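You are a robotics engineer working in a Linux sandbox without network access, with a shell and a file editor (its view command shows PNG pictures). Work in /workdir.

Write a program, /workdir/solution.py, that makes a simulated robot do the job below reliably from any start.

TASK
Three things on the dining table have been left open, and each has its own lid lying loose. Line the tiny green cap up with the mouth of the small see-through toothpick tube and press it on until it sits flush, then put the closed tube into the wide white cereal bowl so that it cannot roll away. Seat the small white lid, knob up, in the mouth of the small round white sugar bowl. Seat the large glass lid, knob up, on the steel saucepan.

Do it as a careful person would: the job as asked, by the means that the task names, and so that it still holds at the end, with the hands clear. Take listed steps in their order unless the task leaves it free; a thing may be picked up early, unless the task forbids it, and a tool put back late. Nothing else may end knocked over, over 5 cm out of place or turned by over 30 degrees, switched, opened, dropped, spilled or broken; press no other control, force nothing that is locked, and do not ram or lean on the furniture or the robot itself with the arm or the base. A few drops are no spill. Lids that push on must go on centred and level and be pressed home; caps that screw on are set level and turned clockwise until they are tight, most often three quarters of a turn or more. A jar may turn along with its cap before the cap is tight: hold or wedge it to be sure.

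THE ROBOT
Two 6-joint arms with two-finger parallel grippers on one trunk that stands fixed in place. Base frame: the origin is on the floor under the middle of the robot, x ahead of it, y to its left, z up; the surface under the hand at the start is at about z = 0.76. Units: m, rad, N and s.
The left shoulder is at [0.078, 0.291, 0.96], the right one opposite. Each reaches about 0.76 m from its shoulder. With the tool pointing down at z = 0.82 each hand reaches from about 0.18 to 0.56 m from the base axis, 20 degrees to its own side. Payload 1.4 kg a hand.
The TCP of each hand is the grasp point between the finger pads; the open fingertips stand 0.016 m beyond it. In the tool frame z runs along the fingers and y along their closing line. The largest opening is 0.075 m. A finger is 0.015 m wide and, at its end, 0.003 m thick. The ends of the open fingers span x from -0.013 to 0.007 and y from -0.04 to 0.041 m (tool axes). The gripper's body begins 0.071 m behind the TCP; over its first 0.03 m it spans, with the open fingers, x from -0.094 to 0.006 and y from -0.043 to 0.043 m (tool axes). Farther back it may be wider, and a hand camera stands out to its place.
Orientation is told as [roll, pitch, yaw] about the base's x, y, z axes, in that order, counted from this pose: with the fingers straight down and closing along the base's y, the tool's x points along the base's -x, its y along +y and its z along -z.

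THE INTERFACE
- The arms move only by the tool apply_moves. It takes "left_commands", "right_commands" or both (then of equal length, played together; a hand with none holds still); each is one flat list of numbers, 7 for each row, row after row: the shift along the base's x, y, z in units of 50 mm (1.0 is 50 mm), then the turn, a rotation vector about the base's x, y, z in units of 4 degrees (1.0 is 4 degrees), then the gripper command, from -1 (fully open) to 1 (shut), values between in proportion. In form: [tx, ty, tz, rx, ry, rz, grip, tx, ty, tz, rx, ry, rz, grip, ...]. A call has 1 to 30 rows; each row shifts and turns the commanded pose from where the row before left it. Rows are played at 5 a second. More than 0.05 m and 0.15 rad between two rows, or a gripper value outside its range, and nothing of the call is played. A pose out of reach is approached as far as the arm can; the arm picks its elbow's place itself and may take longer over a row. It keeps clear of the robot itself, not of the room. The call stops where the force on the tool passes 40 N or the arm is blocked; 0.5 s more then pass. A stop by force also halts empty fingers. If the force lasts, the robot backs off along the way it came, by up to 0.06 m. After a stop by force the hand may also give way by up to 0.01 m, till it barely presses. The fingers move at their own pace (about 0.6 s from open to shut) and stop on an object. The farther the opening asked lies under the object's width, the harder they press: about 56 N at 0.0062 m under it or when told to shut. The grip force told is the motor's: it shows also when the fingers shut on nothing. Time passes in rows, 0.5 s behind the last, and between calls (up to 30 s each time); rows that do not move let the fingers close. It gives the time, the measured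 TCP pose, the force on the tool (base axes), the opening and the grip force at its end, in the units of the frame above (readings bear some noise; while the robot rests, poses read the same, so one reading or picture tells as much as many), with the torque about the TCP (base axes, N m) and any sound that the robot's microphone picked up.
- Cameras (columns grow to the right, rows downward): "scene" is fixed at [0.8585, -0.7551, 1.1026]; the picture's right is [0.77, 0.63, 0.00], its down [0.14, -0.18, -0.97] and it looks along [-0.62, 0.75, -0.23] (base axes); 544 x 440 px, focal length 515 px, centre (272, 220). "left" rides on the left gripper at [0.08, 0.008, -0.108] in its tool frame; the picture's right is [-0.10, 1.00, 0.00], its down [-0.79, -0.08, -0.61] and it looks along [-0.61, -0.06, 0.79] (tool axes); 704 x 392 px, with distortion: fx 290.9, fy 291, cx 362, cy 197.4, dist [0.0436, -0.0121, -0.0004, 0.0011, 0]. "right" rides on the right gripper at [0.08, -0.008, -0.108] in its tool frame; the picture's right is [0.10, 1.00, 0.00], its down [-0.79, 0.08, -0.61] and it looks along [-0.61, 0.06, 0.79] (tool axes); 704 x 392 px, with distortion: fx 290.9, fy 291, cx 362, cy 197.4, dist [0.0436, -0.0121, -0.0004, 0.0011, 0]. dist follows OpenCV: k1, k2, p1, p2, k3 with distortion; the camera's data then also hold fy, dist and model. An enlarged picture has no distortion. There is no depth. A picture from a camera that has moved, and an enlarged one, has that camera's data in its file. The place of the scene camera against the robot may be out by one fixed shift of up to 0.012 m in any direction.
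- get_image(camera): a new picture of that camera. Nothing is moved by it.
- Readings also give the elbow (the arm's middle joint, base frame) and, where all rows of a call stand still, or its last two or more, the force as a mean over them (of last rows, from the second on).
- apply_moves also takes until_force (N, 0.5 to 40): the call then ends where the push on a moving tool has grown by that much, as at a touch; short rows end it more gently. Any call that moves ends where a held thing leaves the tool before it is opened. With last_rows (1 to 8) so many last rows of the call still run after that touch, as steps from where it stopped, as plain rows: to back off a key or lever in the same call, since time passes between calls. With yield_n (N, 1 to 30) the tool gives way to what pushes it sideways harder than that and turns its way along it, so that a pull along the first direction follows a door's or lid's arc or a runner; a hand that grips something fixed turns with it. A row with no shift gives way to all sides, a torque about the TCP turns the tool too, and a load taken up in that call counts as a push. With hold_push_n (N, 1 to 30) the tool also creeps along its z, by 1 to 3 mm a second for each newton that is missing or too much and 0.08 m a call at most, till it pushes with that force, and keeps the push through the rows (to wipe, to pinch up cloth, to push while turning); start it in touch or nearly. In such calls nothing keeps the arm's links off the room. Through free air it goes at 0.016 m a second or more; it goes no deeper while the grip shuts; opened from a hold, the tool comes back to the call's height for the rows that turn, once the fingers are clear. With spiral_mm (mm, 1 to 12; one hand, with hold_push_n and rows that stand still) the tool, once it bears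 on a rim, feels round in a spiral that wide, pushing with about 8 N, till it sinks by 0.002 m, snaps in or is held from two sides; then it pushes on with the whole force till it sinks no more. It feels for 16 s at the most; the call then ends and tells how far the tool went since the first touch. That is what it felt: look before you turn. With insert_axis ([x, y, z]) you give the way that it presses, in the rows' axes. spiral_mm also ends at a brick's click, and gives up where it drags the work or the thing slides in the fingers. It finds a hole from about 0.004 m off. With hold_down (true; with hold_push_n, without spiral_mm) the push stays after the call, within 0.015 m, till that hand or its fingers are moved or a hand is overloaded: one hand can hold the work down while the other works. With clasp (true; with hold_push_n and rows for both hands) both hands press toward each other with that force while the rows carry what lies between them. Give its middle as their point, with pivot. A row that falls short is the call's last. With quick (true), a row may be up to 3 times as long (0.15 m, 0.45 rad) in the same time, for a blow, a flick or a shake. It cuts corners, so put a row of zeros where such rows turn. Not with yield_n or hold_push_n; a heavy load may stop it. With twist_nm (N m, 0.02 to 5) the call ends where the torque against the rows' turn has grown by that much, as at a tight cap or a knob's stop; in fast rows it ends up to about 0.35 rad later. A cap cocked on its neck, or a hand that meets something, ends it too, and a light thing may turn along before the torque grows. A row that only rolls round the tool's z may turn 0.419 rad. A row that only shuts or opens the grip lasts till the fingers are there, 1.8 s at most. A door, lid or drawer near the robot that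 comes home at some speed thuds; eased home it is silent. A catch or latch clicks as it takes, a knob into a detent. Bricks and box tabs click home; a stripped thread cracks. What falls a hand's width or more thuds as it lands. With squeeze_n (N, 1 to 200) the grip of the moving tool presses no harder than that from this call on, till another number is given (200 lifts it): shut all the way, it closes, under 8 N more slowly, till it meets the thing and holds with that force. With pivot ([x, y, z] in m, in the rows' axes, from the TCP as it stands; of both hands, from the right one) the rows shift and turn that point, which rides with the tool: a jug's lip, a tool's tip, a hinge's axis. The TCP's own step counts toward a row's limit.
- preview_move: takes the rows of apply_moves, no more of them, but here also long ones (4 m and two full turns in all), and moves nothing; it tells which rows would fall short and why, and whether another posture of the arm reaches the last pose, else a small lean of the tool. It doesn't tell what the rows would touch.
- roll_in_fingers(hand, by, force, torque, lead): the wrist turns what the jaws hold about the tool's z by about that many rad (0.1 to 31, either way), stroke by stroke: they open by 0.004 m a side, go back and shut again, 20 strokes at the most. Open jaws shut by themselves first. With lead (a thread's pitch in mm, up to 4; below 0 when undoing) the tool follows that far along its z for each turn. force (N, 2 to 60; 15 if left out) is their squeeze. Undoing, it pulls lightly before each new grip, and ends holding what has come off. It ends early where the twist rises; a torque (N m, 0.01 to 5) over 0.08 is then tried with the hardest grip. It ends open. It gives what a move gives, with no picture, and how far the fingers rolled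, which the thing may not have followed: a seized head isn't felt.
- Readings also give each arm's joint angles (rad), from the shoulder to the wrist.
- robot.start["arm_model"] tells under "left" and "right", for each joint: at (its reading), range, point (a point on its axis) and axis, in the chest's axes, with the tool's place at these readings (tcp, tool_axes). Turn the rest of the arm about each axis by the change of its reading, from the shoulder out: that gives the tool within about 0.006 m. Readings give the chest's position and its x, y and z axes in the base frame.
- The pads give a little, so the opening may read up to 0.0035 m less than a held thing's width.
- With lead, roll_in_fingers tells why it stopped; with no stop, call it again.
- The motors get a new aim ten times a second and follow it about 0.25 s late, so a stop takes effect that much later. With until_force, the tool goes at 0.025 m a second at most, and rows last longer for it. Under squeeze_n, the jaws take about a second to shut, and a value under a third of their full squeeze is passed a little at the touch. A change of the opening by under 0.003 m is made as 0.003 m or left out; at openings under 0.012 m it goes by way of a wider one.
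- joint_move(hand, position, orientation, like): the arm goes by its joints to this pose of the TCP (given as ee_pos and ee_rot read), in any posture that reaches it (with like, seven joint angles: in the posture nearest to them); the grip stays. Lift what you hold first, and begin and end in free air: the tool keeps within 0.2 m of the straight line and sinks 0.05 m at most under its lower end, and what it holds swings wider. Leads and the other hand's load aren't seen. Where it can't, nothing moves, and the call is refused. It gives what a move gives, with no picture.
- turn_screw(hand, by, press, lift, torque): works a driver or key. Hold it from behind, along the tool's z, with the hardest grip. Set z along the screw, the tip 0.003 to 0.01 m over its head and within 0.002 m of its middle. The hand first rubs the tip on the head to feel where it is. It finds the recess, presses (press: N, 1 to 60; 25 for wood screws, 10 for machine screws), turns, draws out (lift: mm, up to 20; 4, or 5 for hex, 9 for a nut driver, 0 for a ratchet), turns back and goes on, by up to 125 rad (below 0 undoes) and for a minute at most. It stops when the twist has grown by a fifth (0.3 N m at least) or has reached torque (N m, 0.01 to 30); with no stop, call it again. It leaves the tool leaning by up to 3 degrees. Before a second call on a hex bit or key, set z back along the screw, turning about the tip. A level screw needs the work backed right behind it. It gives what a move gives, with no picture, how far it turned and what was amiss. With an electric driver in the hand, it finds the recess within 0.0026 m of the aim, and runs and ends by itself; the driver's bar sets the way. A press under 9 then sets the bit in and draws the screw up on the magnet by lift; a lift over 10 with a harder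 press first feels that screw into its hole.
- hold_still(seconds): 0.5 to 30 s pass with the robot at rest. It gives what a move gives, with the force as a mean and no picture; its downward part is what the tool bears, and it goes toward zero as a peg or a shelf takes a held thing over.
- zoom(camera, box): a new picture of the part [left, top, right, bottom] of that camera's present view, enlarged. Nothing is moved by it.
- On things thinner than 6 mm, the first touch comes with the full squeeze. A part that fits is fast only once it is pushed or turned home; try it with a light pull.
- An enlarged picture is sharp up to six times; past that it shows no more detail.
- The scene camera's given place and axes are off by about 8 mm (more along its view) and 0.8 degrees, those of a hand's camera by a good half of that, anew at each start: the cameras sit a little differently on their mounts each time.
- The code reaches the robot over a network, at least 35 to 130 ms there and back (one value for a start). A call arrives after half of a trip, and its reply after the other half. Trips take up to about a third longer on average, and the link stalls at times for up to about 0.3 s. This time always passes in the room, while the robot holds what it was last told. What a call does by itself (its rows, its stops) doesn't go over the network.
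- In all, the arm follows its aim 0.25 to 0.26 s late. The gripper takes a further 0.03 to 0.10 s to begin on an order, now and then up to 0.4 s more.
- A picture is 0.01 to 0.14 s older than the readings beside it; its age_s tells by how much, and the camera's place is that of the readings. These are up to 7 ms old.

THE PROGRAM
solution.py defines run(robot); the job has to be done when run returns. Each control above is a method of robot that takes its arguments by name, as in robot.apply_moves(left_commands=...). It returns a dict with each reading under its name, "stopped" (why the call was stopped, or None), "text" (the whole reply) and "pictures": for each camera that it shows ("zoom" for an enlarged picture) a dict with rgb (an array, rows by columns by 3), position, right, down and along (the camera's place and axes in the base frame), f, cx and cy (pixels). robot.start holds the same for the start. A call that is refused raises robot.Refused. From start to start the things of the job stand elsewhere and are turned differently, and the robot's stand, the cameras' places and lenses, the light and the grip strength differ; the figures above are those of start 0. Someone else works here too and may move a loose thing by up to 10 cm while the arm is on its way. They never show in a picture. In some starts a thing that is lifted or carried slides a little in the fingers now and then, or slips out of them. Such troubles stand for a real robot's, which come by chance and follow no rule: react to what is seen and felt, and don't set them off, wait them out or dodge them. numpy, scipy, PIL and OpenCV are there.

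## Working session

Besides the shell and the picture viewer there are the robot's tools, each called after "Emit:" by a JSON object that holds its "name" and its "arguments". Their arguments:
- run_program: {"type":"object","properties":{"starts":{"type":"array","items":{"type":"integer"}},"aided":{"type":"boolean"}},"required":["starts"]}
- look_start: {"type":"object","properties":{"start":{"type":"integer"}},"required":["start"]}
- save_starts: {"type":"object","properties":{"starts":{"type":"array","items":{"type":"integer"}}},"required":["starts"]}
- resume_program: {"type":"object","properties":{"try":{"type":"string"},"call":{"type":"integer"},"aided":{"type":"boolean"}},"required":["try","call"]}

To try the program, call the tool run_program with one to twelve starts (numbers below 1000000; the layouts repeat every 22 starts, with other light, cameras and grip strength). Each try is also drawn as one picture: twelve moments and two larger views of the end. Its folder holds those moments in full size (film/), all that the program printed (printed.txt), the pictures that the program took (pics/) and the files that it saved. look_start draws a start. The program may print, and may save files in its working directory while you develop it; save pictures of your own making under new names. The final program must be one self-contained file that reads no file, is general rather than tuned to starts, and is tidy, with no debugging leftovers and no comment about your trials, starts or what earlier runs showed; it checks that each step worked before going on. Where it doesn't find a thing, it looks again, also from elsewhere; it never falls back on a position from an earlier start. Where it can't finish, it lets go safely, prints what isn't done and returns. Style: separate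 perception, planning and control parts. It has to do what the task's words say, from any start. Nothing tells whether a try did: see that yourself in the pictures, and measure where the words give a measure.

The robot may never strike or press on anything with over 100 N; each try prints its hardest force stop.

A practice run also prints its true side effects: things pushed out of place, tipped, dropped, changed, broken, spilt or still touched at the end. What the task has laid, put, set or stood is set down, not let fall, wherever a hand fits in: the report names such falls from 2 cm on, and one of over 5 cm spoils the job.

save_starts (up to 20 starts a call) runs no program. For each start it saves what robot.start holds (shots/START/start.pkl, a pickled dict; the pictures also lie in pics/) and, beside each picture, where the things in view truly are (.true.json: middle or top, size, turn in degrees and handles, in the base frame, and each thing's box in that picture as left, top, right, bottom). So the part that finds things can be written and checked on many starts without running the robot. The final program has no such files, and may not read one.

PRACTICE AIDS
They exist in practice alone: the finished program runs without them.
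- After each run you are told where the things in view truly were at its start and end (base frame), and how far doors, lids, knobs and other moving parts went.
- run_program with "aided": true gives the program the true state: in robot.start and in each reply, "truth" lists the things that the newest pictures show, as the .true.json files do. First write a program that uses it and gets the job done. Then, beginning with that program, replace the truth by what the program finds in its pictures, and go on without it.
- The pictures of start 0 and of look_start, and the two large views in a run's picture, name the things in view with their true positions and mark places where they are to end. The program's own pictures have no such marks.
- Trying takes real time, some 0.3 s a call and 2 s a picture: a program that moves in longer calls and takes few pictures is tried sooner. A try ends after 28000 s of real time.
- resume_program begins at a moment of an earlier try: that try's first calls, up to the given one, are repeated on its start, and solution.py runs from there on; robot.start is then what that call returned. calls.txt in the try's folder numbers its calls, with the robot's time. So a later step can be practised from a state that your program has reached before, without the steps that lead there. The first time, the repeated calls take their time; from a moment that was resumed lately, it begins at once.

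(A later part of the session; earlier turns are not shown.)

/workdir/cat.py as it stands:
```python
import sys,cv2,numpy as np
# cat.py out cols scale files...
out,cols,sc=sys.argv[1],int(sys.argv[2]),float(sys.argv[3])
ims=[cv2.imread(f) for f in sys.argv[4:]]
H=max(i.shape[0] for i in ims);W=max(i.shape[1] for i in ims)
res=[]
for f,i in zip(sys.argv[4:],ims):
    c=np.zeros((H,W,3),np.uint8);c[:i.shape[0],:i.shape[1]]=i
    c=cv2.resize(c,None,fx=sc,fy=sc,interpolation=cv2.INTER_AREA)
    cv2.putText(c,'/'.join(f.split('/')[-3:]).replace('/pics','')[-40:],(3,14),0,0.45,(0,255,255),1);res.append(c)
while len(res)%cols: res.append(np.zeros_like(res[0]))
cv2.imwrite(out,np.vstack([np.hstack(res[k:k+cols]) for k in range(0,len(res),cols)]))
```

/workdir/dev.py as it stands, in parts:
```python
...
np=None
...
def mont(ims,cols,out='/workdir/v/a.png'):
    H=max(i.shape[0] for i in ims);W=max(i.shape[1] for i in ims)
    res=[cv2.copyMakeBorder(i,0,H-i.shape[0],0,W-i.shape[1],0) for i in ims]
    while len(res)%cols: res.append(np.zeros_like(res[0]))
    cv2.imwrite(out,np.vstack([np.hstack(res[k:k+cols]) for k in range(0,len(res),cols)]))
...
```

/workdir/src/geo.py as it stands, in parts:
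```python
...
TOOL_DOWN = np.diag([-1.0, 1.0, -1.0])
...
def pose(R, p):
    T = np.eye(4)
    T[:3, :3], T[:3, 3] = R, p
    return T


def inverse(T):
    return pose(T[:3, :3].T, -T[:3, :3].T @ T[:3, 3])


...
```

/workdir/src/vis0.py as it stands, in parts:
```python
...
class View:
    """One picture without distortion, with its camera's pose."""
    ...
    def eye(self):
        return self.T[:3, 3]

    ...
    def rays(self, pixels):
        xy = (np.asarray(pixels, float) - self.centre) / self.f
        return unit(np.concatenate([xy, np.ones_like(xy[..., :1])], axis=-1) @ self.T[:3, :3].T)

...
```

```bash
cd /workdir; python3 -c "
import pickle,numpy as np
np.set_printoptions(precision=1,suppress=True,linewidth=200)
r=pickle.load(open('runs/005_start2/fric.pkl','rb')); q0=r[0][0]; s=np.array([1,1,-1,1,1,1])
for i,(c,q,f,t) in enumerate(r):
    if i<30 or i%3==0 or i>58: print('%3.0f'%((c-q0)[0]*1000),(q-q0)*s*1000,f)
"; B=runs/005_start2/pics; python3 cat.py v/a.png 3 0.9 $(ls $B/*.png | sed -n '5,8p;10,13p;15,18p')
```

```text
  0 [ 2.4 -9.9 -4.2  9.2  6.   6.9] [-5.0, 2.3, -1.4]
  2 [ 3.1 -6.8 -2.6  9.9  7.2  7.5] [-4.8, 1.6, -2.2]
  4 [ 3.5 -6.5 -1.7 10.5  7.4  7.9] [-5.5, 1.4, -1.1]
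  6 [ 6.4 -7.1 -4.5  8.3  9.2  9.6] [-4.1, 1.3, -0.5]
  8 [ 6.4 -6.7 -3.6  8.9  9.1  9.6] [-5.0, 2.4, -1.2]
 10 [ 7.5 -6.8 -4.2  6.3  8.9  8.8] [-3.1, 1.5, 0.7]
 12 [ 8.7 -1.8 -0.3  9.4 10.4  8.1] [-5.0, 2.3, -1.4]
 14 [ 9.2 -1.9 -0.7  9.  10.6  8.6] [-4.6, 3.0, -1.2]
 16 [ 9.4 -1.7 -0.5  9.1 10.7  8.8] [-4.7, 1.9, -1.0]
 18 [12.3 -0.6 -1.   6.5 11.1  9.5] [-7.5, 4.3, -1.3]
 20 [16.1  3.4  4.9  9.6 16.2 16.6] [-4.4, 2.1, -0.9]
 22 [15.9  3.3  4.6  9.5 16.2 16.5] [-3.5, 2.5, 0.4]
 24 [17.5 15.4 22.1 29.  17.  18.3] [-5.1, 3.5, -0.9]
 26 [19.3 15.8 23.2 29.7 18.  18.1] [-4.1, 1.9, -1.2]
 28 [20.9 16.3 23.1 29.1 16.6 19.6] [-3.9, 2.1, -0.4]
 30 [23.6 16.7 21.9 27.8 21.7 26.7] [-4.3, 2.4, -0.9]
 28 [23.3 16.9 22.6 28.3 21.6 26.4] [-4.3, 3.4, -0.3]
 26 [22.7 19.8 26.3 29.1 21.4 25.8] [-6.3, 1.7, -1.7]
 24 [20.3 17.3 24.6 28.  21.3 25.4] [3.1, -1.7, 1.4]
 22 [20.5 18.4 26.1 28.3 21.4 25.6] [-0.1, 0.0, 0.3]
 20 [19.3 18.4 25.6 27.8 20.9 24.5] [-1.3, 0.2, 0.2]
 18 [17.5 19.2 26.6 24.9 20.1 20. ] [7.6, -4.6, 1.7]
 16 [18.4 18.7 23.8 22.6 20.5 20.8] [1.5, -0.5, 1.3]
 14 [17.2 18.1 23.4 22.7 20.  19.8] [-0.2, -0.4, -0.5]
 12 [14.4 16.9 13.6 12.9 16.4 18.1] [6.3, -4.0, 1.3]
 10 [12.1 16.9 11.7 10.9 16.2 17.8] [1.0, -1.5, -0.6]
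  8 [11.1 16.7 11.3 10.5 11.8 12.3] [0.7, -1.7, -0.3]
  6 [ 7.6 17.1 11.6 10.3 10.4  9.1] [1.4, -1.3, -0.6]
  4 [ 7.6 17.1 11.9 10.6 10.4  9.1] [0.3, -0.8, -0.6]
  2 [ 3.8 10.7 -1.7 -4.6  9.6  6.4] [7.5, -3.7, 1.4]
  0 [ 3.2 12.2  0.8 -1.7  9.2  5.9] [3.6, -2.4, 0.2]
 -6 [-2.7  9.9 -0.6 -3.3 -2.5 -0.4] [3.7, -3.1, 0.7]
-12 [ -9.4   3.4  -7.   -9.3  -6.8 -10.3] [5.7, -3.0, 0.5]
-18 [-13.6  -1.2  -7.5 -11.2  -8.6 -12.3] [6.5, -3.1, 1.3]
-24 [-21.3  -8.7 -20.5 -21.  -18.8 -19.3] [1.6, -1.5, -1.3]
-30 [-26.5 -17.1 -29.2 -30.2 -24.3 -26.8] [4.7, -2.2, 2.2]
-24 [-24.6 -16.3 -26.1 -23.9 -24.3 -26.9] [-0.9, 0.1, -1.4]
-18 [-20.8 -15.4 -22.3 -21.  -17.7 -23.4] [-3.4, 1.1, -2.4]
-12 [-17.2 -15.7 -16.1 -16.5 -17.  -22. ] [-1.9, 1.3, -0.8]
 -6 [-11.5 -15.3 -12.7  -8.3  -9.8 -13.2] [-2.4, 1.8, -1.8]
 -2 [ -7.4 -14.6 -12.4  -8.7  -9.1  -9.5] [-1.4, 1.8, -0.4]
  0 [ -3.2 -14.6 -13.6  -9.7  -2.1  -1.2] [-5.5, 2.7, -2.2]
  0 [ -3.4 -14.8 -13.4  -9.4  -2.2  -1.4] [-3.6, 1.4, -0.4]
  0 [ -3.2 -14.7 -13.2  -9.3  -2.1  -1.2] [-3.4, 1.5, -0.2]
  0 [ -3.3 -14.3 -12.6  -9.1  -2.1  -1.3] [-2.5, 1.1, 0.0]
  0 [ -3.1 -14.1 -12.3  -9.   -2.   -1.1] [-3.5, 1.9, -0.5]
-30 [-26.2 -21.4 -27.7 -29.4 -24.9 -28.3] [10.4, -4.6, 1.5]
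 24 [20.8  4.   6.3 11.9 23.5 17.3] [-6.6, 2.8, -2.0]
-20 [-17.8  -2.7 -16.8 -20.2 -17.7 -18.9] [3.6, -1.9, 0.5]
 17 [ 9.3  0.1  3.8  9.6 10.9  6.8] [1.1, 0.0, 0.5]
-14 [-12.3  -0.1 -14.5 -14.4 -13.9 -14.7] [5.6, -3.0, 0.5]
 12 [ 6.4  2.7 -7.4 -0.4  9.3  6.1] [-9.0, 4.6, -3.1]
-10 [ -7.9  -1.4 -12.7 -12.2  -8.  -10.7] [8.8, -4.4, 1.5]
  8 [ 0.8  0.4 -3.3  4.8  3.7  4.5] [-3.7, 2.2, -2.1]
 -6 [-5.4 -0.  -1.6 -3.3 -0.  -6.6] [7.0, -4.1, 2.5]
  4 [-0.1 -0.8 -7.2 -8.1  0.4 -3.7] [2.9, -0.8, 0.1]
 -2 [-3.2  0.6 -4.6 -4.8 -0.2 -4.7] [2.4, -1.5, 0.2]
  0 [-2.4  0.8 -4.6 -5.1 -0.7 -5.8] [-0.3, 0.6, 0.4]
```

View /workdir/v/a.png

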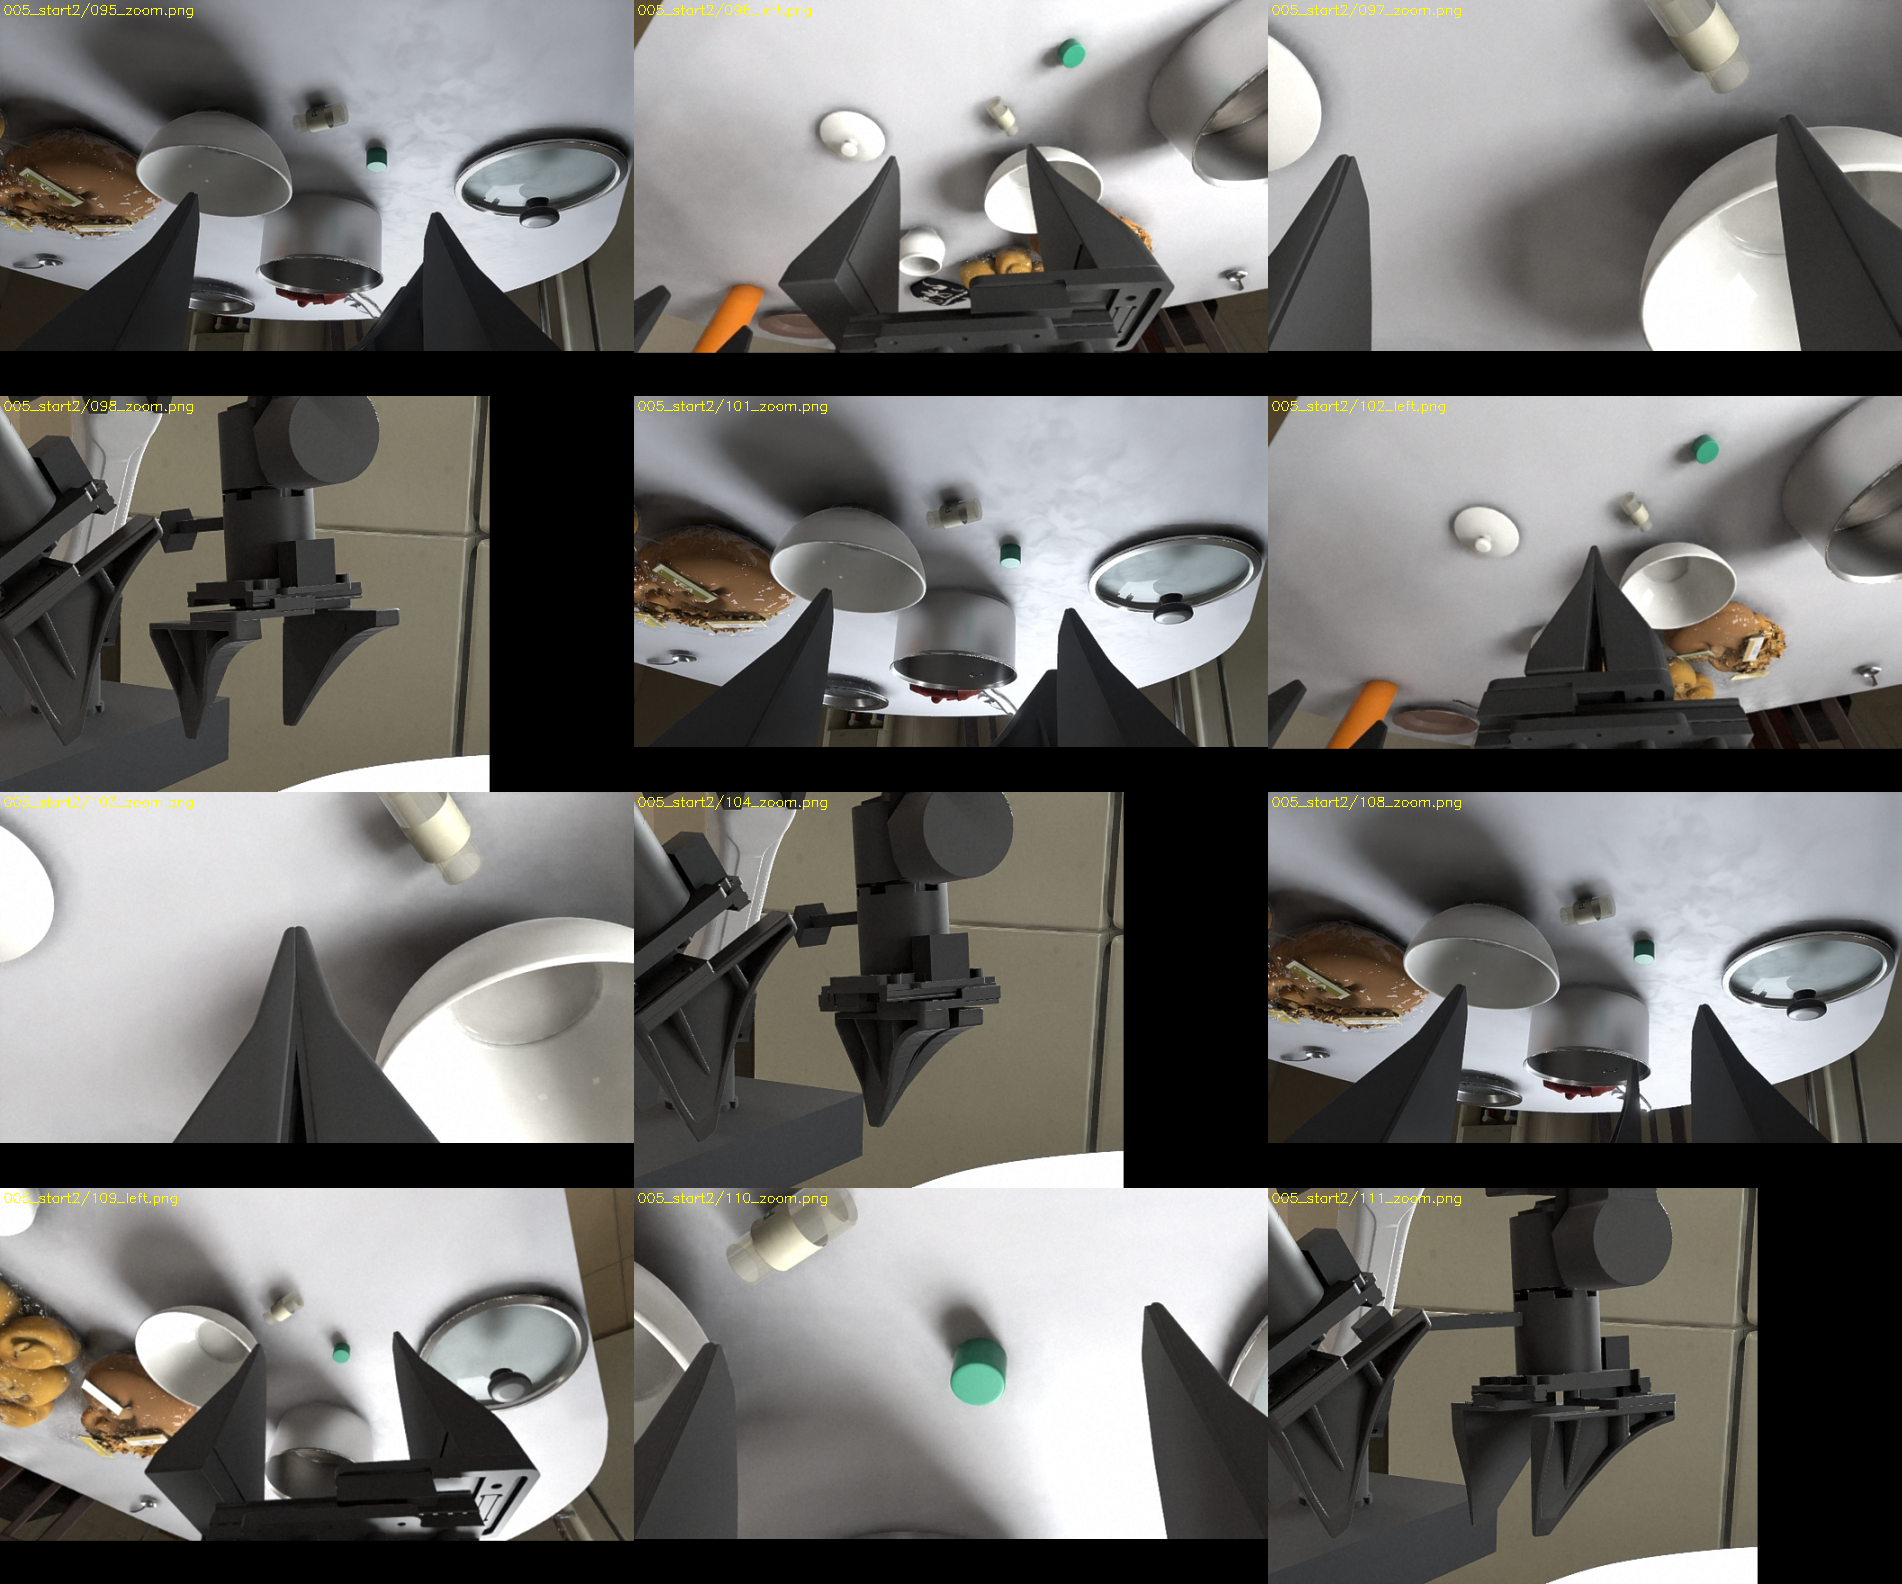

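```bash
cd /workdir; cat > t5.py <<'E'
exec(open('dev.py').read())
def TP(d,h): return pose(Rotation.from_euler('xyz',d[h+'_ee_rot']).as_matrix()@TOOL_DOWN,d[h+'_ee_pos'])
def apex(L,box):
    x0,y0,x1,y1=box; U=4
    c=cv2.resize(L[y0:y1,x0:x1],None,fx=U,fy=U,interpolation=cv2.INTER_CUBIC)
    bg=np.median(c[:10]); fg=np.percentile(c[-40:],10)
    m=(c<(bg+fg)/2).astype(np.uint8); n,lab=cv2.connectedComponents(m); k=np.bincount(lab[-1][lab[-1]>0]).argmax(); ys,xs=np.nonzero(lab==k)
    top=ys.min(); 
    if top<8 or bg<45: return None
    s=ys<top+2*U
    return np.array([(xs[s].mean()+0.5)/U-0.5+x0,top/U-0.5+y0])
ims=[]
for h in ('left','right'):
    Ms=[];acc=[];tips=[];par=[]
    for s in range(40):
        d=pickle.load(open(f'shots/{s}/start.pkl','rb')); p=d['pictures'][h]; v=View(p); M=inverse(TP(d,h))@v.T; Ms.append(M); v.T=M
        par.append([p['f'],p['fy'],p['cx'],p['cy'],*p['dist']])
        L=v.lab[...,0]; a=apex(L,(255,125,330,215)); b=apex(L,(415,125,490,215))
        if a is None or b is None: continue
        r=v.rays(np.array([a,b])); P=v.eye+r*(0.016-v.eye[2])/r[:,2:]; tips.append(P.ravel()*1000); acc.append((L,a,b))
    Ms=np.array(Ms); print(h,Ms.mean(0),Ms.std(0).max(),np.std(par,0))
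    tips=np.array(tips); w=tips[:,4]-tips[:,1]; med=np.median(tips,0); ok=np.abs(w-np.median(w))<8
    print(len(tips),ok.sum(),med,tips[ok].mean(0),tips[ok].std(0),w[ok].mean(),w[ok].std(), (tips[ok,0]-tips[ok,3]).std())
    am=np.median([a for _,a,_ in acc],0); bm=np.median([b for _,_,b in acc],0)
    best=sorted(acc,key=lambda t:np.linalg.norm(t[1]-am)+np.linalg.norm(t[2]-bm))[:5]
    L=np.median([t[0] for t in best],0); im=cv2.cvtColor(np.clip(L*3.5,0,255).astype(np.uint8),cv2.COLOR_GRAY2BGR)
    v.T=Ms.mean(0); print(am,bm)
    L0=best[0][0]
    for row in (175,185,195,210,230,250,270,290,305):
        dark=L[row]<0.5*(np.median(L[row,330:400])+18); out=[]
        for side,c in ((-1,am),(1,bm)):
            xs=np.nonzero(dark)[0]; xs=xs[(xs>140)&(xs<350)] if side<0 else xs[(xs>400)&(xs<620)]
            if not len(xs): continue
            inner,outer=(xs.max()+.5,xs.min()-.5) if side<0 else (xs.min()-.5,xs.max()+.5)
            r=v.rays([inner,row]); Pi=v.eye+r*(side*0.0375-v.eye[1])/r[1]
            r=v.rays([outer,row]); Po=v.eye+r*(0.006-v.eye[0])/r[0]
            out+=[np.round(Pi[[0,2]]*1000,1),np.round(Po[[1,2]]*1000,1)]
        print(row,*out)
    ims.append(cv2.resize(im[140:,130:630],None,fx=2.4,fy=2.4,interpolation=cv2.INTER_CUBIC))
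mont(ims,1)
E
python3 t5.py
```

```text
left [[-0.0975 -0.7869 -0.6093  0.0799]
 [ 0.9952 -0.0771 -0.0596  0.0078]
 [-0.0001 -0.6122  0.7907 -0.1083]
 [ 0.      0.      0.      1.    ]] 0.0011362920487809289 [0. 0. 0. 0. 0. 0. 0. 0. 0.]
31 29 [  5.2854 -39.656   16.       6.1256  40.6919  16.    ] [  5.4635 -39.566   16.       5.9536  40.7039  16.    ] [3.4435 3.3647 0.     4.3276 3.5818 0.    ] 80.26993150025557 3.071974780921977 2.8836753235758144
[281.9767 169.5   ] [443.4888 154.5   ]
175 [ 3.2 13.9] [-41.   10.3] [-4.3 14.1] [42.7 -2.1]
185 [-2.9 13.9] [-42.4   2.1] [-7.9 10.6] [44.  -9.8]
195 [-7.2 11. ] [-44.1  -5.4] [-11.6   7.1] [ 46.3 -16.9]
210 [-14.3   7.4] [-46.5 -15.4] [-21.1   6.7] [ 50.2 -26.5]
230 [-74.2  53.7] [-51.3 -26.8] [-26.7  -2.3] [ 54.6 -37.4]
250 [-24.5 -11. ] [-55.4 -36.7] [-35.8  -7.6] [ 58.5 -46.7]
270 [-29.2 -19.5] [-59.4 -45.4] [-195.6  104.9] [ 74.3 -55.6]
290 [-34.9 -26.7] [-62.3 -53. ] [-333.5  172.6] [ 69.4 -61.9]
305 [-96.3   3.5] [-62.5 -58.3] [-176.    48.3] [ 63.9 -66. ]
right [[ 0.0975 -0.7869 -0.6093  0.0798]
 [ 0.9952  0.0771  0.0598 -0.0078]
 [-0.0001 -0.6122  0.7907 -0.1083]
 [ 0.      0.      0.      1.    ]] 0.0011400459350719397 [0. 0. 0. 0. 0. 0. 0. 0. 0.]
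38 37 [  5.4515 -39.1185  16.       5.5649  39.6877  16.    ] [  5.4538 -39.42    16.       5.3401  39.0597  16.    ] [2.6445 3.0395 0.     2.603  3.6165 0.    ] 78.47964781125917 2.476379537824358 0.4582371428830518
[282.0049 156.5   ] [440.5168 169.5   ]
175 [-6.  16.6] [-43.   -2.3] [ 1.5 16.4] [39.5  9.9]
185 [-9.7 13. ] [-44.7 -10. ] [-4.8 16.4] [42.4  1.9]
195 [-13.4   9.4] [-46.5 -17.1] [-10.3  14.9] [42.3 -5.7]
210 [-18.1   3.1] [-50.4 -26.6] [-15.3   8.4] [ 73.2 -12.4]
230 [-23.6  -5.5] [-56.3 -37.7] [-21.8   0.1] [ 49.7 -27.1]
250 [-28.9 -13.8] [-59.  -46.8] [-28.  -8.] [ 88.8 -33.9]
270 [-32.2 -23. ] [-61.  -54.7] [-83.8  23.1] [ 74.1 -44.3]
290 [-38.7 -29.2] [-60.8 -61.3] [-39.8 -23.4] [ 62.  -53.1]
305 [-573.8  294.3] [-58.3 -65.7] [-44.1 -28.9] [ 61.9 -58.4]
```

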